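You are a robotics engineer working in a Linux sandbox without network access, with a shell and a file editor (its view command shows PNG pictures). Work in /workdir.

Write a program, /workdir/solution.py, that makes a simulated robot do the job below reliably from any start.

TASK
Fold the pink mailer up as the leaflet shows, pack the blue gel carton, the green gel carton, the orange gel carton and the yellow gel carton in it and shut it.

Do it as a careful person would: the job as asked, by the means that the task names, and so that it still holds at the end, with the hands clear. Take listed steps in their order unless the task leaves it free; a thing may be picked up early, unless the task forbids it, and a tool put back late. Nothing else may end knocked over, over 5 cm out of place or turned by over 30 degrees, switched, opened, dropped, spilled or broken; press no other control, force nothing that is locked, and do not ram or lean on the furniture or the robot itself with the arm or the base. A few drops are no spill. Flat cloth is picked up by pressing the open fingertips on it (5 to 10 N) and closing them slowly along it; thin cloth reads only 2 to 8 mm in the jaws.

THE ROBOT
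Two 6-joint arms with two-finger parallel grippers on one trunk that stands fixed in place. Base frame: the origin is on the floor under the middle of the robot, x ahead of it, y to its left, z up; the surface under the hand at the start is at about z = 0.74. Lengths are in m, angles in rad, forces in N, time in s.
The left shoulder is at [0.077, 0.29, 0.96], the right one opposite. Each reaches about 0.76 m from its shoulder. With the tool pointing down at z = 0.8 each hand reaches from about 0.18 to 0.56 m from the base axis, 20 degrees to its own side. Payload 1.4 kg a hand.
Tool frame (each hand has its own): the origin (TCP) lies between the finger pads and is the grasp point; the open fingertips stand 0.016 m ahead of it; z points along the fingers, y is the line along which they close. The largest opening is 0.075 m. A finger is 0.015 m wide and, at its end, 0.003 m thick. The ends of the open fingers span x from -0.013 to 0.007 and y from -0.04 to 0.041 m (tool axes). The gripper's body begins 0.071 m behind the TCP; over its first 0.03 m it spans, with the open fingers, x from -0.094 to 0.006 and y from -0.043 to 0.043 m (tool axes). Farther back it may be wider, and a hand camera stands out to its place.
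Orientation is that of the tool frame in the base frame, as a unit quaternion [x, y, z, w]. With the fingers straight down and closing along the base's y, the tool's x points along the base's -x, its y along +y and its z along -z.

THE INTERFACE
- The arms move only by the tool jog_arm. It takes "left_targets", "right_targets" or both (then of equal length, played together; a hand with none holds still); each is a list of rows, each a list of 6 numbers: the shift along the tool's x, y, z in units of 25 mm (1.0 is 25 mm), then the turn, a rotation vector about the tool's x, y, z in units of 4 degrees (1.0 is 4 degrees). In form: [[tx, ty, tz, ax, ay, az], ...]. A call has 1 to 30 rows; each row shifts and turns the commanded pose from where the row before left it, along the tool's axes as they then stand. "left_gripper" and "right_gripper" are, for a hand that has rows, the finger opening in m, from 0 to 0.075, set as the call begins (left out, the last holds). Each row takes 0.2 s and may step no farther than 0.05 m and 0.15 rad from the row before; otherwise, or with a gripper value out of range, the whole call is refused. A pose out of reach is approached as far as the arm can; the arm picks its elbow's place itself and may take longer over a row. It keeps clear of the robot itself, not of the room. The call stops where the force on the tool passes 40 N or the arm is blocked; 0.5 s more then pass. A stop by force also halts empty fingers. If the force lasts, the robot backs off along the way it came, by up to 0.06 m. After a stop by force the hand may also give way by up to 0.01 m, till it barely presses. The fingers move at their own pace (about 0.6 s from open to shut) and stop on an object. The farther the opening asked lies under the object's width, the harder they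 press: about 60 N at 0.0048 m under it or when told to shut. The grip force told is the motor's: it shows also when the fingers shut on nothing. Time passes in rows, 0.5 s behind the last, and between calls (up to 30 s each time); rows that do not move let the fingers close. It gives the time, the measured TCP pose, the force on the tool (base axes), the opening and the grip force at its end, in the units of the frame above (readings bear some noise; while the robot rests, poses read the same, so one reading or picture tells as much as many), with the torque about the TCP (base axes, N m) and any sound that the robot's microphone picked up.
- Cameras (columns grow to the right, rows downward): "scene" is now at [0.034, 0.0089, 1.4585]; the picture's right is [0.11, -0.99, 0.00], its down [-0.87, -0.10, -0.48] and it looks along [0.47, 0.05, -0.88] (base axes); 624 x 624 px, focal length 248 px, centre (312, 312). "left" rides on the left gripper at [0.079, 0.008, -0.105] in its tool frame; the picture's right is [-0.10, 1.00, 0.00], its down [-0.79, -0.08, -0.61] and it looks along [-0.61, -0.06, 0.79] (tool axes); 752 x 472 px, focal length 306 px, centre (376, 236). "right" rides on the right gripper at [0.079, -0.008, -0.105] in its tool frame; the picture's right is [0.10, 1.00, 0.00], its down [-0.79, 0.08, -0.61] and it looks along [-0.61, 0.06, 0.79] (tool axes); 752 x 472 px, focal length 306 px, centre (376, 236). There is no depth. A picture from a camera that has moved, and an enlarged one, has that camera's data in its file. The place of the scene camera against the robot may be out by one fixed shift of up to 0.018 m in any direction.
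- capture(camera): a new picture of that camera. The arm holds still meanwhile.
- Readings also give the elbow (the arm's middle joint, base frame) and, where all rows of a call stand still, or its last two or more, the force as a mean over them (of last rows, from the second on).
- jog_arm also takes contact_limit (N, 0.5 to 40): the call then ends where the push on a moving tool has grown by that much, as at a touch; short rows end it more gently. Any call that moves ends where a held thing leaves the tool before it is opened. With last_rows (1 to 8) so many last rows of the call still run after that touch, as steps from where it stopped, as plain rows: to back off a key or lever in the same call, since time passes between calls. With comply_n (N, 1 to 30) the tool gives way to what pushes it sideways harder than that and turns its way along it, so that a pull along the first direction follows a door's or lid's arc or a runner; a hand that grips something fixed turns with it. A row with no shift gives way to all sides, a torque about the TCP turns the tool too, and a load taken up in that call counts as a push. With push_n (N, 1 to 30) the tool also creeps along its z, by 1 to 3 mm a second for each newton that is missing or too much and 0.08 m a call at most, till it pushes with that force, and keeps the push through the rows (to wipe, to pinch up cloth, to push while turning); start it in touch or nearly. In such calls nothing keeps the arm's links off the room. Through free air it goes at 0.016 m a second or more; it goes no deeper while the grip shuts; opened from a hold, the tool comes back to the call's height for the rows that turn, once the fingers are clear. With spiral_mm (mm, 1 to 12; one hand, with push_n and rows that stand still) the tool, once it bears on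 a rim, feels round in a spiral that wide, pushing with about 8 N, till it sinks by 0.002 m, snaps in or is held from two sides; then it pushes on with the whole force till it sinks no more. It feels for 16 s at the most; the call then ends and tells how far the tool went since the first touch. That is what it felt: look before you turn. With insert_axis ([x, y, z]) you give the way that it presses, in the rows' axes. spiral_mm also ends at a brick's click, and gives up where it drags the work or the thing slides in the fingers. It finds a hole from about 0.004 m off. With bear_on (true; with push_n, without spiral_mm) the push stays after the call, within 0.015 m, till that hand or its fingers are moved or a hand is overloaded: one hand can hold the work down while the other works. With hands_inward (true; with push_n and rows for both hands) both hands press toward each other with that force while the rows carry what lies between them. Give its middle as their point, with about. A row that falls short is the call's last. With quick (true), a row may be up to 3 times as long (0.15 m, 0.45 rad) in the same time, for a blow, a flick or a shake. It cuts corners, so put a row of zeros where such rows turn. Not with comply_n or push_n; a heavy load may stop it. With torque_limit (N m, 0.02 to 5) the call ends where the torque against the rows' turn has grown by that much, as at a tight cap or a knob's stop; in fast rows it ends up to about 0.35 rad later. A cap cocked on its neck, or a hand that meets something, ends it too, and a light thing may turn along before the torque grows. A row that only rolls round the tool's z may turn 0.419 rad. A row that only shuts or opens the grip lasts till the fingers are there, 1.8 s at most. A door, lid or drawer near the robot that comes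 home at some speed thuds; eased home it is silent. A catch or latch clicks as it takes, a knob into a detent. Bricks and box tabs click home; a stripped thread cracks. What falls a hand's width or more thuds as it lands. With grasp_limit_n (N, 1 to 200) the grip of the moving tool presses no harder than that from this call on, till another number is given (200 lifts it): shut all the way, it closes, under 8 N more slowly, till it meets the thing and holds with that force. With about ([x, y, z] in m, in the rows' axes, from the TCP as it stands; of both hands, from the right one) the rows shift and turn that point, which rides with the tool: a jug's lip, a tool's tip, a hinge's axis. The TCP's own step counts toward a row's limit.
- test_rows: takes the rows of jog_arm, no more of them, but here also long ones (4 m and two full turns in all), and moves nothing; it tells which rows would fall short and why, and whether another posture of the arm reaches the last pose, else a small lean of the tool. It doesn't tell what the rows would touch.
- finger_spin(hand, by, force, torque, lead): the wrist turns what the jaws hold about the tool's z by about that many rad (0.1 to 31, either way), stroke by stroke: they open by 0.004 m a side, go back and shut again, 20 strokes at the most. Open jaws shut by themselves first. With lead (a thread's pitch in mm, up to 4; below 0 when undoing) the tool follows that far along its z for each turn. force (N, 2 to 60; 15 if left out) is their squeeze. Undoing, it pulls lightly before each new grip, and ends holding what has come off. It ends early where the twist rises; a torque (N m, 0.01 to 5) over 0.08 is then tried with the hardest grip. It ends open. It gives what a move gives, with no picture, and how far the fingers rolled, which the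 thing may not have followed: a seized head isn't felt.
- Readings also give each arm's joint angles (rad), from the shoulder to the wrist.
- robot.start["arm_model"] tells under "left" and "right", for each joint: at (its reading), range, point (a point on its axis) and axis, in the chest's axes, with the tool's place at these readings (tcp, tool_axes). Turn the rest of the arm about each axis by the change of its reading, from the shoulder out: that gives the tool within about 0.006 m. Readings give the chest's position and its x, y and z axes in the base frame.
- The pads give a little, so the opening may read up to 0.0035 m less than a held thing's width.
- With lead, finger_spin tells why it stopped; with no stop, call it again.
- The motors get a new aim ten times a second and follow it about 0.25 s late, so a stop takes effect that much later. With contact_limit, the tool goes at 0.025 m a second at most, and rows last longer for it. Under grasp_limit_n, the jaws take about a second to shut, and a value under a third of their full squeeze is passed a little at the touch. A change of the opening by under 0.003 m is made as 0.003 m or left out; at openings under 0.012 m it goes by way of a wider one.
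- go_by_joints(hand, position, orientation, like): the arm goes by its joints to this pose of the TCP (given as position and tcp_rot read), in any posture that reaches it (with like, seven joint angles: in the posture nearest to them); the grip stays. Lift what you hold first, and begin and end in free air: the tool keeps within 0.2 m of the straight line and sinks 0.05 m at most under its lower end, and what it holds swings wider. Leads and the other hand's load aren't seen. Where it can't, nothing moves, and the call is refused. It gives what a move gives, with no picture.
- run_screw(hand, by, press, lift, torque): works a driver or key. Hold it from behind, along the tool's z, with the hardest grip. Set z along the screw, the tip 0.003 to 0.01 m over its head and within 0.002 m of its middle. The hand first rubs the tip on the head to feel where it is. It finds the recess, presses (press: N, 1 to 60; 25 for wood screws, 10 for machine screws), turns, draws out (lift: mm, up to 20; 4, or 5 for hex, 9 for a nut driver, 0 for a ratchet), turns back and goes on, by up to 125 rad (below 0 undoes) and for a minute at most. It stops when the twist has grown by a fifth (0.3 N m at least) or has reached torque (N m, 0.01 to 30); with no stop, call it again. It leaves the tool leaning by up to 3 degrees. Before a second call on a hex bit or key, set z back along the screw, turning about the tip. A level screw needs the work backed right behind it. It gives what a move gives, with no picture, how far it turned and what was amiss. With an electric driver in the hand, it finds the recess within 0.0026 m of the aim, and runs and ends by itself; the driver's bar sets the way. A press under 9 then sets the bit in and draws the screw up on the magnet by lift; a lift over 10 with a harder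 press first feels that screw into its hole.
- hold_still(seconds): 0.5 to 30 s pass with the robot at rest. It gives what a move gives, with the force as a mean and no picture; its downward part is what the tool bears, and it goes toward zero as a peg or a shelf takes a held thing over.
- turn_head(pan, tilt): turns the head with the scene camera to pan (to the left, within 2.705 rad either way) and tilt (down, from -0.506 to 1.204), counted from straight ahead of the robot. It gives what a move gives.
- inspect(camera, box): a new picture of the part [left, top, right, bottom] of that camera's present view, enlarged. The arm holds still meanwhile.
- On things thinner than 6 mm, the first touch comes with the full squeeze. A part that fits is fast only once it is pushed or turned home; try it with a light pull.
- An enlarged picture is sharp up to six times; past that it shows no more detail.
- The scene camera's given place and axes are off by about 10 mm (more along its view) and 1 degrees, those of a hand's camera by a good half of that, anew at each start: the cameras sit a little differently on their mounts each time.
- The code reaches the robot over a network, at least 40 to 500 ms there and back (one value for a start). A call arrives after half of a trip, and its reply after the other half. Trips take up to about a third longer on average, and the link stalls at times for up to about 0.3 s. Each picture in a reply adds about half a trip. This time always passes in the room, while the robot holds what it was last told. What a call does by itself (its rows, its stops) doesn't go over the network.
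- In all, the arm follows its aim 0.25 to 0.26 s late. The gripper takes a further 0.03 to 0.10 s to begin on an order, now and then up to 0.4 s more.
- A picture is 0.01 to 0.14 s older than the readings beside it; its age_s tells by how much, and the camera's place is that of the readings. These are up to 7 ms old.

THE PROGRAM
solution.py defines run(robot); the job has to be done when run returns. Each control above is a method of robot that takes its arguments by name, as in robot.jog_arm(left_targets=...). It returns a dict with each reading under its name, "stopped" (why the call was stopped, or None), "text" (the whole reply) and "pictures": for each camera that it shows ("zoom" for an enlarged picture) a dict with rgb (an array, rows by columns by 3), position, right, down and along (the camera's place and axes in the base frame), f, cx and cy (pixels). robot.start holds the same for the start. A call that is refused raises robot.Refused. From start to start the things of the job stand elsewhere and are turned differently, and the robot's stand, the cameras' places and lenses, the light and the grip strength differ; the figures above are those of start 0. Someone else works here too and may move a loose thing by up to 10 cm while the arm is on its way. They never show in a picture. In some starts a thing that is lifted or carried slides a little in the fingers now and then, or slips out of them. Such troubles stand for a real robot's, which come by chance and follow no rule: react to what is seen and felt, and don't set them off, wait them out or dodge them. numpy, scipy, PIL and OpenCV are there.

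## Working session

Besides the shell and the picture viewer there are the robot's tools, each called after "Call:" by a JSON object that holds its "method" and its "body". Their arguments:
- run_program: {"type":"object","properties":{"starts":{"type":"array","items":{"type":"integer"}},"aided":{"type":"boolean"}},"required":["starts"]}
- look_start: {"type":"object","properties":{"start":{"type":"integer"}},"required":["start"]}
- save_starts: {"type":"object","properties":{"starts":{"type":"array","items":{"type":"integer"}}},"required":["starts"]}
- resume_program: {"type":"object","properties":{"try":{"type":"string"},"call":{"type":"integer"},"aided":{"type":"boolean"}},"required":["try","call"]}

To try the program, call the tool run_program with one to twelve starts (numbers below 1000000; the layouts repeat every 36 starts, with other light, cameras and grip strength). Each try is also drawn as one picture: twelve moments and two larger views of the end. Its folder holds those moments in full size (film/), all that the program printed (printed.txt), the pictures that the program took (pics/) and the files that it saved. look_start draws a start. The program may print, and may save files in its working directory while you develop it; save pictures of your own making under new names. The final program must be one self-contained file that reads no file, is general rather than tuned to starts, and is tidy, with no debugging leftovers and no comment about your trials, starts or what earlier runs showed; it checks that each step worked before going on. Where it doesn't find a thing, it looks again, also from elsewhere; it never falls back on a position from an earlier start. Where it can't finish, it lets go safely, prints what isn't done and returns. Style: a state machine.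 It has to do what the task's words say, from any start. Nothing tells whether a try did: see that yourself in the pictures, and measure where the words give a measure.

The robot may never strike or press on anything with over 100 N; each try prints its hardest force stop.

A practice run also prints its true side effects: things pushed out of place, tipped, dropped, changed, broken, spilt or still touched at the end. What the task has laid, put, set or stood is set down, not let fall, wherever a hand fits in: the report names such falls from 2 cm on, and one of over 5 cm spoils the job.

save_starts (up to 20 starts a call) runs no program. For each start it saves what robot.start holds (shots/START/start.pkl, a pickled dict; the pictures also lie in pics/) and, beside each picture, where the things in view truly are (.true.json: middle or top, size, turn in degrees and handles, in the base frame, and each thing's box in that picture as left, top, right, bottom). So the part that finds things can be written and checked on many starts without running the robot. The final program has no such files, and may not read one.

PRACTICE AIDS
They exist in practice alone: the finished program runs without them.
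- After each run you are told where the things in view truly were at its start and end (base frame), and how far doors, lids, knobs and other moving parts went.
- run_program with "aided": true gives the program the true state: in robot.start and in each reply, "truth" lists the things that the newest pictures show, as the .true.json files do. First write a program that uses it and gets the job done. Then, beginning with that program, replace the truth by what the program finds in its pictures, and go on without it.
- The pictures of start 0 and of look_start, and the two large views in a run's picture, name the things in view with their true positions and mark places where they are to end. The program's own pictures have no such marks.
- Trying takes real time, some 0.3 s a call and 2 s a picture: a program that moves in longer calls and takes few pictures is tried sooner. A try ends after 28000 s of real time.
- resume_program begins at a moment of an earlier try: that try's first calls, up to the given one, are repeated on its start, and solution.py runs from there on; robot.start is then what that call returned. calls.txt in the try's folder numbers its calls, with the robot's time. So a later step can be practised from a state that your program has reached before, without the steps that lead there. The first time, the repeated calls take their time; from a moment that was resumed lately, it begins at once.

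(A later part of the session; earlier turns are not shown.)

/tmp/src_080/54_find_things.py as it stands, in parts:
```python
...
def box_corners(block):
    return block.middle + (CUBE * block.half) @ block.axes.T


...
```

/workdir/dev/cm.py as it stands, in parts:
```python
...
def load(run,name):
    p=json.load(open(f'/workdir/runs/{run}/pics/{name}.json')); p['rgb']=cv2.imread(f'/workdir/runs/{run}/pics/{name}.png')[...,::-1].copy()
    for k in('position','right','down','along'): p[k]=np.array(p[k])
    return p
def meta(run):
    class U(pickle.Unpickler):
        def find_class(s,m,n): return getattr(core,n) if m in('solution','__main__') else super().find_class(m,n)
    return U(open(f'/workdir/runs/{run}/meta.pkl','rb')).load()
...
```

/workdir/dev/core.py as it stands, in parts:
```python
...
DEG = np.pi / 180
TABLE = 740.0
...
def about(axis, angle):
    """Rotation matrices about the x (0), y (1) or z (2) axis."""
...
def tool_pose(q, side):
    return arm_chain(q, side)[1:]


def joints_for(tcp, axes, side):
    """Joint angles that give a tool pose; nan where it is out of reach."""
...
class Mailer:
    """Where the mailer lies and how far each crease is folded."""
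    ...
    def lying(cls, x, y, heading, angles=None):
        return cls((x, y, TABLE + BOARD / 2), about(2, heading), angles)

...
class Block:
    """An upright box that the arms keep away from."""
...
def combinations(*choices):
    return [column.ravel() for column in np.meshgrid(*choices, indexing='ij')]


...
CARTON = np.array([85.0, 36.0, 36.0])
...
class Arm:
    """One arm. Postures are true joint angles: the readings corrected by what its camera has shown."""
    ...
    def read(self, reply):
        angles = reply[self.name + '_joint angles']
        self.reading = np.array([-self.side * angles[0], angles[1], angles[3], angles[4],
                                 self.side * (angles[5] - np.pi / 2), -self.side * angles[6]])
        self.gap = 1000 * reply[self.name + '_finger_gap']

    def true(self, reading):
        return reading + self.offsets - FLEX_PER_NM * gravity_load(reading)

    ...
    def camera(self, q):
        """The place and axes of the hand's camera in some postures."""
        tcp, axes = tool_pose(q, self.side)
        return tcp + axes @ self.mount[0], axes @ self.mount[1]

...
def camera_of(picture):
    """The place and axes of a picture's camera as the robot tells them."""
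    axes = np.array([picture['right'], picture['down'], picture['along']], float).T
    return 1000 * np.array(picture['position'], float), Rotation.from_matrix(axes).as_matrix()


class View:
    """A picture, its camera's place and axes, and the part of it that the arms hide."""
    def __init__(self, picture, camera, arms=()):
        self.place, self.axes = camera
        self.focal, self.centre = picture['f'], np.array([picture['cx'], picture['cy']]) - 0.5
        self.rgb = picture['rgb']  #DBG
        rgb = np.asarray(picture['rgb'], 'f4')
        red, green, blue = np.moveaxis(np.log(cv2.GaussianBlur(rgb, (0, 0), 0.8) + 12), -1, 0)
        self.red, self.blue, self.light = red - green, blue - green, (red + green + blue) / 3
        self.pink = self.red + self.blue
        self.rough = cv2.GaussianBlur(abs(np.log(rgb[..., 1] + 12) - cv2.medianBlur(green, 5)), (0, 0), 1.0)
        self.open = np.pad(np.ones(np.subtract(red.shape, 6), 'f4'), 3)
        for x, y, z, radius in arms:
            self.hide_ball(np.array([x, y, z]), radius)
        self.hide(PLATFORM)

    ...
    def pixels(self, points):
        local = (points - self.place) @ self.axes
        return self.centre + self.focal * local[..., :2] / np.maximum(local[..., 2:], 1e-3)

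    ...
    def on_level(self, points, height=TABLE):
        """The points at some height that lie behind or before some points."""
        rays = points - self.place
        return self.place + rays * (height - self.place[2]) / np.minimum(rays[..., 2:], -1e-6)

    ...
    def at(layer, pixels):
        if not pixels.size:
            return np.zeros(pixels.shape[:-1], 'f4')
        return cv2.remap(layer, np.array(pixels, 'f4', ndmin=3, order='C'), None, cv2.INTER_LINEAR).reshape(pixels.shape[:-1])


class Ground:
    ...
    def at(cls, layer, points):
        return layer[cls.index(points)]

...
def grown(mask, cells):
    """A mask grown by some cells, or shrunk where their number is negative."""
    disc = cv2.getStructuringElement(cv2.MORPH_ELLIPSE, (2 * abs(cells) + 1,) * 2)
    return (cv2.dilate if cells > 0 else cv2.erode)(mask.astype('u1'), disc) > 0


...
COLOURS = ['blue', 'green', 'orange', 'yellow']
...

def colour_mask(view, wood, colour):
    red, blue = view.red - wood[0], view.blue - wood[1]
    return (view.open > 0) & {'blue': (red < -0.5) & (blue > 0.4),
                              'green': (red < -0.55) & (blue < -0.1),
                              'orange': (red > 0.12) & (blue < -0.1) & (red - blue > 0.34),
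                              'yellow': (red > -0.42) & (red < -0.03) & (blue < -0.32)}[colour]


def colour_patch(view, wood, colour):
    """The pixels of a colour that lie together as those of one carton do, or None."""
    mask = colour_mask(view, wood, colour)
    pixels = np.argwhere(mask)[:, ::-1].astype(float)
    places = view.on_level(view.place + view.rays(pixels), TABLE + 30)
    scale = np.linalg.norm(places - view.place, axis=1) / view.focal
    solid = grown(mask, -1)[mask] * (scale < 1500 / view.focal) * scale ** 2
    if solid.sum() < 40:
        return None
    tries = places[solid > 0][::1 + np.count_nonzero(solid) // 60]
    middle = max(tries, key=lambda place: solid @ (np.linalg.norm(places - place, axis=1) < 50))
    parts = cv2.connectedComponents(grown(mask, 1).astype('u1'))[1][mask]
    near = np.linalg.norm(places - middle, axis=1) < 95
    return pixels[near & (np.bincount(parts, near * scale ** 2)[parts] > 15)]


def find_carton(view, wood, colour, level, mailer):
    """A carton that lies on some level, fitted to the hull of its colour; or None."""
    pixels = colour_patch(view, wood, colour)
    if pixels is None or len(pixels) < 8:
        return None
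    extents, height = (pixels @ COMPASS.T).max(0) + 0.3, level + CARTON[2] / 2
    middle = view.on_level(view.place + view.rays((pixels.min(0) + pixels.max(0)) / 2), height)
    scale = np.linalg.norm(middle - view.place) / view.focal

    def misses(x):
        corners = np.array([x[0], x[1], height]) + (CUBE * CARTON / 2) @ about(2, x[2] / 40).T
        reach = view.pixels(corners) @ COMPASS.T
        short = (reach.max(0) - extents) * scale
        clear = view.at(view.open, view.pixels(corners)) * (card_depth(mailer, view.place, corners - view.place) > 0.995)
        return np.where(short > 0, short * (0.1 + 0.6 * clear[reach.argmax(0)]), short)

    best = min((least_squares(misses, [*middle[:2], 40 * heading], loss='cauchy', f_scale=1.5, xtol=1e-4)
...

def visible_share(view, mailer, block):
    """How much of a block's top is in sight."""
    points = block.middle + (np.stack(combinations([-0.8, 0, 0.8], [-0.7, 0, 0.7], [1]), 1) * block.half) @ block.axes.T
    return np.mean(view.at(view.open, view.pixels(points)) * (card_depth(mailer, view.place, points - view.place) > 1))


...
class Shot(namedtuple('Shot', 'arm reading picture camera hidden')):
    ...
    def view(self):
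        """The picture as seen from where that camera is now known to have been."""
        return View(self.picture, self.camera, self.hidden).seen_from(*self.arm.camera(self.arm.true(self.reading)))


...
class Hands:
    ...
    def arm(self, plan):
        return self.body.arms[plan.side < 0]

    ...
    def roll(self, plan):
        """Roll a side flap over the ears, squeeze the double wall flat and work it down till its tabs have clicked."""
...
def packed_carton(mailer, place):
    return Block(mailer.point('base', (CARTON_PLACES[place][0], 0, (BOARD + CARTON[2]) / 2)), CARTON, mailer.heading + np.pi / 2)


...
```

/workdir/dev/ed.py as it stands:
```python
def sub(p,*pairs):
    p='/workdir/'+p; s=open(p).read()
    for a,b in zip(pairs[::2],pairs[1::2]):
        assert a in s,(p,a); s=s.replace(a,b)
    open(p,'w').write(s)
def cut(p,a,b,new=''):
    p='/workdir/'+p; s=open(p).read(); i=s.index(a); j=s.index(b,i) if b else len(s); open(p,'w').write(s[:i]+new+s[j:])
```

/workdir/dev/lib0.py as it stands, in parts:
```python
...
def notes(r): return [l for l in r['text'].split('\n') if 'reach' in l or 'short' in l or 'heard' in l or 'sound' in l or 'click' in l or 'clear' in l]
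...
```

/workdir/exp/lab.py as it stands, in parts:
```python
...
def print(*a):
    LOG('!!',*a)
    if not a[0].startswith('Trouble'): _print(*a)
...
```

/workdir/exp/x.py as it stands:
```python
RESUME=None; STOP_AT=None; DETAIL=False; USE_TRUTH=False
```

```bash
cd /workdir && cp dev/core.py dev/core_old.py && grep -n "^TIPPING\|TIPPING =" src/*.py && python3 - <<'E'
import sys; sys.path.insert(0,'dev')
from ed import *
cut('src/54_find_things.py','def colour_mask(','def visible_share(','''def colour_mask(view, wood, colour):
    red, blue = view.red - wood[0], view.blue - wood[1]
    return (view.open > 0) & {'blue': (red < -0.5) & (blue > 0.4),
                              'green': (red < -0.55) & (blue < -0.1),
                              'orange': (red > 0.12) & (blue < -0.1) & (red - blue > 0.34) | view.dazzled & (red > 0.09) & (blue < 0.1),
                              'yellow': (red > -0.42) & (red < -0.03) & (blue < -0.32)}[colour]


def colour_spot(view, mask):
    """The place over the table where most of a mask lies together, or None."""
    places = view.on_level(view.place + view.rays(np.argwhere(grown(mask, -1))[:, ::-1].astype(float)), TABLE + 30)
    distances = np.linalg.norm(places - view.place, axis=1)
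    areas = (distances < 1500) * (distances / view.focal) ** 2
    if areas.sum() < 40:
        return None
    tries = places[areas > 0][::1 + np.count_nonzero(areas) // 60]
    near = max((np.linalg.norm(places - place, axis=1) < 50 for place in tries), key=lambda near: areas @ near)
    return np.median(places[near], axis=0)


def carton_skin(count):
    """Points spread over the top and the sides of a carton, and the normal of each, as long as its share of the area."""
    a, b = combinations(*[(np.arange(count) + 0.5) / count * 2 - 1] * 2)
    normals = np.vstack([np.eye(3), -np.eye(2, 3)])
    points = [normal + np.outer(a, np.roll(abs(normal), 1)) + np.outer(b, np.roll(abs(normal), 2)) for normal in normals]
    return np.vstack(points) * CARTON / 2, np.repeat(normals * CARTON.prod() / CARTON / count ** 2, count ** 2, 0)


def find_carton(view, mask, level, known=None):
    """The carton on some level that covers most of a mask, or None. It stays as it was known unless the mask says otherwise."""
    spot, height = colour_spot(view, mask), level + CARTON[2] / 2
    if spot is None:
        return None
    distance = np.linalg.norm(spot - view.place)
    evidence = cv2.GaussianBlur(np.where(mask, 1, -0.1 * view.open).astype('f4'), (0, 0), 1.2 * view.focal / distance)

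    def worth(poses, count):
        """The area of the mask that cartons cover; the third number of a pose is the arc that its ends have gone."""
        points, normals = (part @ np.swapaxes(about(2, poses[:, 2] / 40), 1, 2) for part in carton_skin(count))
        points += np.c_[poses[:, :2], np.full(len(poses), height)][:, None]
        rays = view.place - points
        areas = np.maximum((rays * normals).sum(-1), 0) * distance ** 2 / np.linalg.norm(rays, axis=-1) ** 3
        covered = (areas * view.at(evidence, view.pixels(points))).sum(1)
        if not known:
            return covered
        change = ((poses[:, :2] - known.middle[:2]) ** 2).sum(1) + (40 * np.sin(poses[:, 2] / 40 - known.heading)) ** 2
        return covered - 260 * change / (change + 600)

    def refined(pose):
        for step in (5, 5, 2.5, 2.5, 1.2, 1.2, 0.6):
            poses = pose + step * np.c_[tuple(combinations(*[[0, -1, 1]] * 3))]
            pose = poses[worth(poses, 20).argmax()]
        return pose

    grid = np.c_[tuple(combinations(*(spot[:2, None] + np.arange(-48, 49, 8)), np.arange(12) * 40 * np.pi / 12))]
    starts = list(grid[np.argsort(-worth(grid, 7))[:9:4]]) + ([np.r_[known.middle[:2], 40 * known.heading]] if known else [])
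    poses = np.array([refined(pose) for pose in starts])
    worths = worth(poses, 20)
    x, y, arc = poses[worths.argmax()]
    return Block((x, y, height), CARTON, arc / 40) if worths.max() > -150 else None


''')
sub('src/50_sight.py',"        self.pink = self.red + self.blue\n","        self.pink, self.dazzled = self.red + self.blue, red > np.log(248 + 12)\n")
E
python3 build.py exp/lab.py exp/x.py
cat > dev/c2.py <<'E'
import sys,os,time; sys.path.insert(0,'/workdir/dev')
from cm import *
import core_old as O
np.set_printoptions(suppress=True,precision=0,linewidth=200)
def pictures(run):
    calls=[int(l.split()[0]) for l in open(f'/workdir/runs/{run}/calls.txt') if l.split()[-1] in('capture','inspect')]
    names=sorted([os.path.basename(f)[:-5] for f in glob.glob(f'/workdir/runs/{run}/pics/*.json') if not os.path.basename(f).startswith('000')],key=lambda n:int(n.split('_')[0]))
    if len(calls)!=len(names): print('mismatch',run,len(calls),len(names))
    return list(zip(calls[::-1],names[::-1]))[::-1]
def hand_view(run,name,M,L,start_mount):
    p=load(run,name); side=1 if 'left' in name else -1; arm=Arm(name.split('_')[1],side)
    pl,ax=camera_of(p); m=start_mount[arm.name]; R=ax@m[1].T; q=joints_for(pl-R@m[0],R,side)
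    arm.offsets,arm.mount=L['arms'][side<0]; return p,arm.camera(arm.true(q))
def mounts(M):
    out={}
    for n,s in(('left',1),('right',-1)):
        a=Arm(n,s); a.read(M['start']); t,R=tool_pose(a.reading,s); pl,ax=camera_of(M['start']['pictures'][n]); out[n]=((pl-t)@R,R.T@ax)
    return out
def diff(f,k): return 'None' if not f else '%3.0f %3.0f %3.0f'%(*((f.middle-k.middle)@k.axes)[:2],((f.heading-k.heading)/DEG+90)%180-90)
if __name__=='__main__':
  for run in sys.argv[1:]:
    M=meta(run); mt=mounts(M); pics=pictures(run); notes=open(f'/workdir/runs/{run}/notes.txt').read().split('\n')
    cl=[(re.findall(r'== \w+ (\w+)',[x for x in notes[:i] if x.startswith('==')][-1])[0],l) for i,l in enumerate(notes) if l.startswith('   carton [')]
    first=[L['call'] for L in M['looks'] if L['state']=='pack' or 'wing' in L['line']]
    if not first: continue
    for call,name in pics:
        if call<first[0] or not('left' in name or 'right' in name): continue
        nxt=[L for L in M['looks'] if L['call']>call]; L=[L for L in M['looks'] if L['call']<=call][-1]
        p,cam=hand_view(run,name,M,L,mt); v=View(p,cam); wood=L['wood'][name.split('_')[1]]; m=Mailer.lying(*L['result'])
        cs={c:Block(mid,CARTON,h) for c,(mid,h) in zip(L['colours'],L['cartons'])}
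        if not cs: continue
        col=min(cs,key=lambda c:np.linalg.norm(v.pixels(cs[c].middle)-(376,140))); k=cs[col]
        if np.linalg.norm(k.middle-v.place)>260 or np.linalg.norm(v.pixels(k.middle)-(376,140))>200: continue
        lev=k.middle[2]-18; t=time.time(); mask=colour_mask(v,wood,col); a=find_carton(v,mask,lev,k); t=time.time()-t
        wrong=Block(k.middle+(14,-12,0),CARTON,k.heading+0.3)
        print(run[-2:],name,col,'old',diff(O.find_carton(v,wood,col,lev,m),k),'| prior',diff(a,k),'| free',diff(find_carton(v,mask,lev),k),'| wrong',diff(find_carton(v,mask,lev,wrong),k),'%.2f'%t)
E
export OMP_NUM_THREADS=1; python3 dev/c2.py 080_start{36,38,39,40,45,48,56} 2>&1 | tail -70
```

```text
src/37_moves.py:4:TIPPING = 24 * DEG  # while the back wall is folded less than this, the lid may outweigh the base and tip it up
36 1358_right green old  -1  -0   1 | prior  -3  -1   1 | free  -4  -1   1 | wrong  -3  -1   1 0.21
36 1394_right blue old  -1  -1   1 | prior  -3  -1   1 | free  -4  -1   2 | wrong  -3  -1   1 0.20
36 1436_right orange old   0  -1   1 | prior  -2  -1   1 | free -54  -2   2 | wrong  -2  -1   1 0.19
36 1497_right yellow old   8   3   0 | prior   0   2   0 | free -42   2   1 | wrong   4   2   0 0.19
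38 1190_right blue old -10  -4   1 | prior  -3  -3   2 | free  -6  -3   1 | wrong  -3  -3   2 0.18
38 1220_right green old   1   4   2 | prior   3   4   2 | free   5   4   1 | wrong   2   4   1 0.18
38 1251_right orange old   1   4   2 | prior   2   3   3 | free   2   4   2 | wrong   2   4   2 0.18
38 1256_right orange old   1   4   2 | prior   2   4   2 | free   2   4   2 | wrong   2   4   3 0.18
38 1333_left orange old -20 -23  87 | prior   5   3  -0 | free -67   5  -2 | wrong   5   3   1 0.17
38 1338_right yellow old   0   5   1 | prior  -0   5   1 | free  -0   5   1 | wrong  -0   5   1 0.18
38 1343_right yellow old  -1   5   1 | prior  -1   5   2 | free  -0   5   1 | wrong  -1   5   2 0.17
38 1380_left orange old  48 -34 -52 | prior None | free -13  46  24 | wrong None 0.17
38 1386_left orange old  50 -39 -61 | prior   0   6  -1 | free -30  21  -9 | wrong None 0.18
38 1392_left orange old  24 -29 -89 | prior  -0   6  -2 | free  24  33 -90 | wrong -14 -11  18 0.18
38 1442_left yellow old  24  27  15 | prior   1   1  -5 | free -61   8 -18 | wrong  10 -11  13 0.18
38 1448_left yellow old 188 -38  84 | prior 204 -40  48 | free 204 -40  48 | wrong 204 -40  48 0.18
38 1570_left yellow old 969 -259 -81 | prior 1101 -301  41 | free 1101 -301  41 | wrong 1101 -301  41 0.18
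39 1093_right blue old -19   2   8 | prior  -4   0   1 | free  -4   0   1 | wrong  -4   0   1 0.19
39 1123_right green old   3   1   0 | prior   4   0   1 | free   5   0   1 | wrong   4   0   1 0.19
39 1155_right orange old  -4  -0   3 | prior  -6  -0   4 | free  -7  -0   4 | wrong  -6  -0   4 0.18
39 1188_right yellow old  -5  -3   1 | prior  -6  -2   1 | free  -8  -2   1 | wrong  -6  -2   1 0.20
39 1193_right yellow old  -5  -2   0 | prior  -7  -1   1 | free  -8  -1   1 | wrong  -7  -2   1 0.19
39 1246_right orange old  -3 -17   3 | prior   4 -18   5 | free  17 -23   9 | wrong  14 -19  16 0.21
39 1253_left orange old  -4 -10 -12 | prior   5  -8 -17 | free  17  -1 -67 | wrong  16 -17   6 0.17
39 1269_left yellow old  39   4  18 | prior   6  -3   4 | free  45   4  19 | wrong  18  -3  16 0.18
39 1276_right orange old   1  -9  15 | prior   3 -10  17 | free  11 -13  23 | wrong  12 -12  20 0.17
39 1283_left orange old   9  12 -64 | prior   7   7 -13 | free  13  17 -48 | wrong  17  -5  17 0.20
39 1315_left yellow old -23   4 -24 | prior  -2  -4 -14 | free  -5  -3 -18 | wrong  -2  -5 -15 0.18
39 1321_left yellow old  93 -53 -43 | prior   6 -11 -15 | free  87 -48 -38 | wrong  23 -16 -14 0.17
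39 1328_left orange old -66 -17 -15 | prior -57 -14 -12 | free -53 -18 -70 | wrong -18 -14  20 0.17
40 1105_right green old  -2  -1  -2 | prior  -4   1   2 | free  -5   1   2 | wrong  -4   1   2 0.21
40 1126_right green old  13  -9   0 | prior  11  -4  -5 | free  90 -16 -11 | wrong  83 -13 -11 0.19
40 1157_left green old   7   5  -0 | prior   4   5   0 | free   5   6   0 | wrong   6   5   0 0.19
40 1188_right blue old   1   9  17 | prior  -1   0   3 | free -18  -6 -33 | wrong  -3  -1   5 0.17
40 1195_left blue old   5  -0   0 | prior   2   0   1 | free   3   0   1 | wrong   4  -0   1 0.18
40 1202_right blue old   2   2   6 | prior  -1   0   2 | free  -2   0   3 | wrong  -2  -1   3 0.18
40 1234_left blue old  -3   1  -1 | prior  -5   1  -1 | free  -6   2   0 | wrong  -5   2   0 0.18
40 1265_right orange old  -2   0   2 | prior  -4  -0   1 | free -85  -9  12 | wrong  -5  -2  -1 0.18
40 1288_right orange old -10 -20 -10 | prior -13 -14  -0 | free -36 -36 -87 | wrong -12 -17  -4 0.17
40 1319_left orange old   7   5   0 | prior   3   4  -2 | free   4   5  -1 | wrong   6   4  -1 0.17
40 1325_right orange old   1   5   1 | prior  -1   4   1 | free  -0   4   1 | wrong  -0   4   1 0.18
40 1331_left orange old   7   5   0 | prior   4   4  -2 | free   4   4  -1 | wrong   7   4   0 0.18
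40 1360_right yellow old  -4  -1  -2 | prior  -6   0   1 | free  -8   1   1 | wrong  -7  -1   2 0.18
40 1390_left yellow old   4   1   1 | prior   2   1   1 | free   2   1   1 | wrong   4   1   2 0.17
45 1074_left orange old   2   2  -2 | prior  -0   2  -1 | free  -2   2  -1 | wrong  -4   2   0 0.18
45 1106_left green old   2   0  -1 | prior  -2   0  -1 | free  -2   0  -1 | wrong  -5  -0  -1 0.18
45 1129_left green old -15  -1  -0 | prior  -7  -0  -1 | free -13  -1   0 | wrong -14  -1   1 0.18
45 1161_right yellow old   6   3   1 | prior   2   2  -1 | free   6   2  -1 | wrong   2   2  -1 0.18
45 1193_left blue old  -5  -0  -1 | prior  -1   0  -1 | free  71  -3  -3 | wrong  -4   0  -1 0.18
48 1109_right blue old   0  -2  -0 | prior  -2  -2  -0 | free  -2  -2  -0 | wrong  -1  -2   0 0.17
48 1140_right green old   4   3   1 | prior   1   2  -0 | free   2   2  -1 | wrong   1   2   1 0.18
48 1170_left green old   0  -4  -0 | prior  -2  -3  -0 | free -29  -3  -1 | wrong  -1  -3   0 0.18
48 1200_right orange old  -3  -1   1 | prior  -1  -0  -1 | free  74  -2  -2 | wrong  -2  -3   3 0.17
48 1232_left yellow old   4  -2  -1 | prior   1  -1  -1 | free  -6  -1  -1 | wrong   7  -2  -1 0.18
56 1131_left orange old   9 -21  37 | prior  -5   3  -3 | free  -8   4  -4 | wrong -10  -3   7 0.17
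56 1138_left yellow old  -9   5   0 | prior  -6   5  -1 | free  34   4  -1 | wrong  -9   4   3 0.18
56 1170_left orange old   3 -28 -34 | prior   1  -3  -3 | free  -0 -29 -40 | wrong   7  -6   4 0.18
56 1198_left orange old  -2   1  -1 | prior  -3   2  -1 | free  -4   2  -2 | wrong  -3   2  -2 0.18
56 1229_left green old  -9  -1   2 | prior  -4   0   1 | free  -7   0  -0 | wrong  -8  -0   1 0.17
56 1260_left green old   1   4  -2 | prior   0   4  -2 | free   0   4  -2 | wrong   1   4  -1 0.17
56 1291_left blue old  12  12  15 | prior   2   1   1 | free  -8 -15 -63 | wrong  10   9  10 0.17
56 1303_left blue old  -1  -1   0 | prior   3   0  -2 | free  23 -21  76 | wrong   0  -3   3 0.17
56 1315_left blue old   2  -0  -0 | prior   4   1  -2 | free   9  -1  -1 | wrong   3  -3   3 0.17
56 1327_left blue old   0   0   0 | prior  -3  -0  -1 | free -17 -20 -53 | wrong  -1   3   4 0.17
56 1339_left blue old  -1  -1  -0 | prior  -4  -0  -1 | free  -6  -8 -12 | wrong  -2   2   3 0.17
56 1351_left blue old  -1  -0  -0 | prior   2   0  -1 | free  16  20 -53 | wrong  -0  -3   3 0.17
56 1363_left blue old  -2  -1   1 | prior   2  -0  -1 | free  24 -23  81 | wrong  -1  -3   3 0.18
56 1375_left blue old  -0   0  -0 | prior   3   0  -1 | free   8  12 -23 | wrong   0  -3   4 0.17
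56 1387_left blue old  -1   1   0 | prior  -4  -1  -3 | free  -6  -7 -12 | wrong  -2   3   3 0.17
```

```bash
cd /workdir && python3 - <<'E'
import sys; sys.path.insert(0,'dev')
from ed import *
sub('src/54_find_things.py','''        for step in (5, 5, 2.5, 2.5, 1.2, 1.2, 0.6):
            poses = pose + step * np.c_[tuple(combinations(*[[0, -1, 1]] * 3))]
            pose = poses[worth(poses, 20).argmax()]
        return pose
''','''        step = 6.0
        while step > 0.5:
            poses = pose + step * np.c_[tuple(combinations(*[[0, -1, 1]] * 3))] @ about(2, pose[2] / 40).T
            best = worth(poses, 16).argmax()
            pose, step = poses[best], step * (0.97 if best else 0.5)
        return pose
''',"np.where(mask, 1, -0.1 * view.open)","np.where(mask, 1, -0.15 * view.open)","worths = worth(poses, 20)","worths = worth(poses, 16)")
E
python3 build.py exp/lab.py exp/x.py
cat > dev/c3.py <<'E'
from c2 import *
for run in sys.argv[1:]:
    M=meta(run); pics=pictures(run); n=0; seen=set()
    for call,name in pics:
        if 'zoom' not in name: continue
        Ls=[L for L in M['looks'] if L['call']<=call]
        if not Ls: continue
        L=Ls[-1]
        if not(L['state']=='pack' or len(Ls)==1) or call<=L['zoom'] or call>L['zoom']+8: continue
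        nx=[x for x in M['looks'] if x['call']>call]
        m=Mailer.lying(*L['result']); p=load(run,name); v=View(p,L['camera'],L['hidden']); wood=L['wood']['scene']
        cs={c:Block(mid,CARTON,h) for c,(mid,h) in zip(L['colours'],L['cartons'])}
        cs.update({c:packed_carton(m,k) for k,c in enumerate(L['packed'])})
        for col,k in cs.items():
            px=v.pixels(box_corners(k))
            if px.min()<0 or px.max()>len(p['rgb']) or visible_share(v,m,k)<0.55: continue
            lev=k.middle[2]-18; mask=colour_mask(v,wood,col); a=find_carton(v,mask,lev,k); o=O.find_carton(v,wood,col,lev,m); f=find_carton(v,mask,lev); n+=1
            def far(x): return not x or abs((x.middle-k.middle)@k.axes)[0]>(14 if col in L['packed'] else 5) or abs((x.middle-k.middle)@k.axes)[1]>(8 if col in L['packed'] else 3) or abs(np.sin(x.heading-k.heading))>0.09
            if far(a) or far(o) or far(f): print(run[-2:],name,col,'in'*(col in L['packed']),'old',diff(o,k),'| prior',diff(a,k),'| free',diff(f,k))
    print(run,n)
E
export OMP_NUM_THREADS=1; (python3 dev/c2.py 080_start{36,40,45,48,56} 2>&1 | awk '{ if (($14>12||$14<-12||$15>6||$15<-6||$16>6||$16<-6)||($19>12||$19<-12||$20>6||$20<-6)) print }' > /tmp/c2.txt &) ; cd dev; python3 c3.py 080_start{36,38,39,40,45,48,56} 2>&1 | tail -60; cat /tmp/c2.txt
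```

```text
39 1260_zoom yellow  old  -0  -0  -0 | prior  -5  -2  -0 | free -16  -3   0
39 1306_zoom orange  old -25   7  78 | prior -26   0  78 | free -26   0  78
39 1306_zoom yellow  old -28  -1 -17 | prior -12  -4 -17 | free -17  -3 -18
39 1351_zoom orange  old  56  38  54 | prior  56  36  53 | free  56  36  53
39 1351_zoom blue in old  -5 -12   2 | prior  -4 -11   2 | free  -4 -11   2
39 1351_zoom green in old  -6   7  -1 | prior   1   8  -2 | free  -5   8  -2
080_start39 35
40 1122_zoom blue  old   0  -0  -0 | prior   2  -2   0 | free   7  -3   0
40 1122_zoom green  old  10  -2  -9 | prior   4   2  -7 | free   4   1  -8
40 1152_zoom blue  old  -0   0  -0 | prior   2  -1   1 | free   7  -3   1
40 1153_zoom green  old   0   7   0 | prior  -0   7   0 | free  -0   7  -0
40 1183_zoom blue  old   0  -0   0 | prior   2  -2   1 | free   7  -3   1
40 1230_zoom green in old  -4  -5  16 | prior  -4   4  -0 | free  -4   4  -1
40 1284_zoom orange  old  -8 -17  -5 | prior  -9 -17  -4 | free  -9 -18  -4
40 1314_zoom orange  old   2   6   0 | prior   2   7   0 | free   2   7   0
40 1315_zoom yellow  old  -6 -20  23 | prior  -6 -19  23 | free  -6 -19  24
40 1391_zoom blue in old None | prior None | free None
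40 1391_zoom orange in old -21   3  -0 | prior  -5   4  -1 | free  -5   4  -1
080_start40 55
45 1102_zoom orange in old  12   9   3 | prior  -2   5   3 | free   9   6   2
45 1124_zoom green  old -10  -1  -0 | prior -10  -1  -1 | free -10  -1  -0
45 1190_zoom green in old  12  10  -0 | prior  -1   2  -0 | free   5   3   1
45 1194_zoom green in old  12  10  -0 | prior  -1   2   0 | free  -1   2   1
45 1220_zoom green in old  13  14   3 | prior  -1   5   1 | free  -1   6   1
080_start45 35
48 1137_zoom orange  old  -0  -0   0 | prior   1   1  -1 | free  18   9  -2
48 1165_zoom green  old  -5   2  -0 | prior  -5   2   0 | free  -5   2  -0
48 1166_zoom orange  old  -0  -0  -0 | prior   1   1  -1 | free  17   9  -2
48 1195_zoom blue in old  -4  -7 -13 | prior   1  -2  -0 | free   6  -2  -0
48 1195_zoom green in old  -3   9 -11 | prior   2   5  -1 | free   2   5  -1
48 1196_zoom orange  old  -0  -0   0 | prior  -1  -1  -1 | free -18  -9  -1
48 1260_zoom green in old  -5   6  -3 | prior   2   7  -3 | free   2   8  -3
48 1260_zoom orange in old  16   1   3 | prior   1  -2   1 | free  12  -1   1
48 1263_zoom blue in old  -4  -9 -10 | prior   1  -4   1 | free  -5  -5   1
48 1263_zoom green in old  -5   6  -3 | prior   2   8  -3 | free   2   8  -4
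080_start48 31
56 1127_zoom orange  old  -0  -0   0 | prior  -1  -2  -2 | free  -7  -8  -3
56 1127_zoom yellow  old   0   1   2 | prior  -1   0   0 | free -11   0   1
56 1165_zoom orange  old  -5 -22 -37 | prior  -4 -22 -39 | free  -3 -22 -40
56 1225_zoom orange in old  14   6  -1 | prior   0   4  -1 | free   0   4  -1
56 1256_zoom green  old   1   4   0 | prior   1   4  -1 | free   1   4  -0
56 1256_zoom orange in old  14   6  -1 | prior   0   4  -1 | free   0   4  -1
56 1257_zoom orange in old  14   6  -1 | prior   0   4  -1 | free   0   4  -1
56 1261_zoom orange in old  14   6  -1 | prior   0   4  -1 | free   0   4  -1
56 1287_zoom orange in old  14   6  -1 | prior  -0   3  -1 | free  -0   4  -1
56 1298_zoom blue  old  13   8 -15 | prior  14   9 -16 | free  14   9 -16
56 1299_zoom orange in old  14   6  -1 | prior   0   4  -1 | free  -0   4  -1
56 1310_zoom blue  old  16   9 -15 | prior  16   9 -16 | free  16   9 -16
56 1311_zoom orange in old  14   6  -1 | prior   0   4  -1 | free   0   4  -1
56 1322_zoom blue  old -14  -9 -15 | prior -15  -9 -16 | free -15 -10 -16
56 1323_zoom orange in old  15   6  -1 | prior   0   4  -1 | free   0   4  -1
56 1334_zoom blue  old -15  -9 -15 | prior -15  -9 -16 | free -15 -10 -16
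56 1335_zoom orange in old  15   6  -1 | prior   0   4  -1 | free   0   4  -1
56 1346_zoom blue  old  12   9 -15 | prior  13   8 -16 | free  13   9 -16
56 1347_zoom orange in old  15   6  -1 | prior  -0   4  -1 | free   0   4  -1
56 1358_zoom blue  old  12   9 -14 | prior  13   9 -15 | free  13   9 -16
56 1370_zoom blue  old  14   9 -15 | prior  14   9 -16 | free  14   9 -16
56 1371_zoom orange in old  14   6  -1 | prior   0   4  -1 | free  -0   4  -1
56 1382_zoom blue  old -15  -8 -15 | prior -15  -9 -16 | free -16  -9 -16
080_start56 63
36 1358_right green old  -1  -0   1 | prior  -3  -1   1 | free -34  -1  -0 | wrong  -2  -1   1 0.18
36 1394_right blue old  -1  -1   1 | prior  -3  -1   1 | free  -4  -1   1 | wrong  -3  -1   1 0.16
36 1436_right orange old   0  -1   1 | prior  -1  -1   1 | free  -2  -1   1 | wrong  -2  -1   2 0.17
36 1497_right yellow old   8   3   0 | prior   2   2   1 | free   2   2   1 | wrong   4   2   1 0.16
40 1105_right green old  -2  -1  -2 | prior  -3   1   1 | free  -4   1   2 | wrong  -4   1   2 0.16
40 1126_right green old  13  -9   0 | prior  11  -4  -5 | free  13  -3  -6 | wrong  12  -2  -8 0.27
40 1157_left green old   7   5  -0 | prior   5   5  -0 | free   5   6   0 | wrong   5   5   0 0.15
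40 1188_right blue old   1   9  17 | prior  -1   1   4 | free  -2   3   9 | wrong  -2  -0   6 0.17
40 1195_left blue old   5  -0   0 | prior   4   0   1 | free   4   0   1 | wrong   4   0   1 0.15
40 1202_right blue old   2   2   6 | prior  -1   1   3 | free  -1   1   4 | wrong  -1  -0   4 0.13
40 1234_left blue old  -3   1  -1 | prior  -5   1  -1 | free  -5   2   0 | wrong  -5   1  -0 0.16
40 1265_right orange old  -2   0   2 | prior  -4   0   1 | free  -5  -0   1 | wrong  -4  -2  -2 0.17
40 1288_right orange old -10 -20 -10 | prior -13 -16  -4 | free -14 -20  -9 | wrong -12 -19  -7 0.17
40 1319_left orange old   7   5   0 | prior   5   4  -1 | free   6   5  -1 | wrong   6   5   0 0.18
40 1325_right orange old   1   5   1 | prior  -1   4   1 | free  -1   4   1 | wrong  -0   4   1 0.15
40 1331_left orange old   7   5   0 | prior   6   4  -1 | free   6   4  -0 | wrong   6   5   0 0.15
40 1360_right yellow old  -4  -1  -2 | prior  -6   0   0 | free  -8   1   0 | wrong  -7  -0   0 0.13
40 1390_left yellow old   4   1   1 | prior   4   1   1 | free   4   1   1 | wrong   4   1   1 0.14
45 1074_left orange old   2   2  -2 | prior  -2   2  -1 | free  -3   2  -1 | wrong  -3   2  -0 0.13
45 1106_left green old   2   0  -1 | prior  -1  -0  -1 | free  -5   0  -1 | wrong  -5  -0  -0 0.15
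45 1129_left green old -15  -1  -0 | prior -10  -1  -0 | free -14  -0  -0 | wrong -15  -1   0 0.14
45 1161_right yellow old   6   3   1 | prior   3   2  -0 | free   3   2  -0 | wrong   3   2  -0 0.16
45 1193_left blue old  -5  -0  -1 | prior  -3   0  -2 | free  74  -3  -3 | wrong  -4  -0  -0 0.16
48 1109_right blue old   0  -2  -0 | prior  -2  -2  -0 | free  -2  -2  -1 | wrong  -1  -2  -0 0.16
48 1140_right green old   4   3   1 | prior   1   2   0 | free   1   2  -1 | wrong   1   2   1 0.16
48 1170_left green old   0  -4  -0 | prior  -2  -3  -0 | free  -2  -4  -1 | wrong  -1  -3   0 0.20
48 1200_right orange old  -3  -1   1 | prior  -1  -0  -1 | free  77  -1  -1 | wrong  -2  -2   2 0.15
48 1232_left yellow old   4  -2  -1 | prior   2  -1  -1 | free   2  -2  -2 | wrong   6  -1  -1 0.16
56 1131_left orange old   9 -21  37 | prior  -6   2  -2 | free  -9   3  -3 | wrong -10  -3   7 0.16
56 1138_left yellow old  -9   5   0 | prior  -7   5  -0 | free  -8   5  -1 | wrong  -9   4   3 0.17
56 1170_left orange old   3 -28 -34 | prior   1  -4  -6 | free   1 -29 -39 | wrong   0 -29 -39 0.16
56 1198_left orange old  -2   1  -1 | prior  -3   2  -1 | free  -4   2  -1 | wrong  -3   2  -1 0.17
56 1229_left green old  -9  -1   2 | prior  -5  -0   1 | free  -7   0   0 | wrong  -8  -1   1 0.16
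56 1260_left green old   1   4  -2 | prior   0   4  -2 | free   0   4  -1 | wrong   0   4  -1 0.16
56 1291_left blue old  12  12  15 | prior   4   2   2 | free   7  10  12 | wrong  10  10  12 0.18
56 1303_left blue old  -1  -1   0 | prior   2  -0  -2 | free   4   1  -2 | wrong  -0  -3   3 0.17
56 1315_left blue old   2  -0  -0 | prior   4   0  -2 | free   7   1  -3 | wrong   3  -3   3 0.18
56 1327_left blue old   0   0   0 | prior  -3  -0  -2 | free  -5  -2  -3 | wrong  -0   4   4 0.17
56 1339_left blue old  -1  -1  -0 | prior  -3  -1  -2 | free  -5  -2  -3 | wrong  -1   2   3 0.22
56 1351_left blue old  -1  -0  -0 | prior   2   0  -1 | free   3   1  -3 | wrong  -1  -4   4 0.15
56 1363_left blue old  -2  -1   1 | prior   2   0  -1 | free   3   1  -2 | wrong  -2  -3   4 0.14
56 1375_left blue old  -0   0  -0 | prior   3   0  -1 | free   5   2  -3 | wrong  -0  -4   5 0.16
56 1387_left blue old  -1   1   0 | prior  -3  -0  -2 | free  -6  -1  -3 | wrong  -2   2   2 0.16
```

```bash
cd /workdir/dev && cat > c4.py <<'E'
from c2 import *
ims=[]
for a in sys.argv[1:]:
    run,name=a.split(':'); M=meta(run); call=[c for c,n in pictures(run) if n==name][0]; L=([L for L in M['looks'] if L['call']<=call] or M['looks'])[-1]
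    m=Mailer.lying(*L['result']); p=load(run,name); v=View(p,L['camera'],L['hidden']); wood=L['wood']['scene']; im=p['rgb'][...,::-1].copy(); mk=(im*0.35).astype('u1')
    for col,c in zip(COLOURS,((255,0,0),(0,255,0),(0,120,255),(0,255,255))):
        mask=colour_mask(v,wood,col); mk[mask]=c
        for f,cc in((find_carton(v,mask,TABLE+8),(0,0,255)),(O.find_carton(v,wood,col,TABLE+8,m),(255,255,255))):
            if f: cv2.polylines(mk,[cv2.convexHull(v.pixels(box_corners(f)).astype('i4'))],True,cc,1)
    ims.append(np.vstack([cv2.resize(x,(480,480),interpolation=cv2.INTER_AREA) for x in(im,mk)]))
cv2.imwrite('/tmp/a.png',np.hstack(ims))
E
export OMP_NUM_THREADS=1; python3 c4.py 080_start48:1137_zoom 080_start56:1127_zoom 080_start40:1391_zoom 080_start40:1122_zoom
```

```text
(no output)
```

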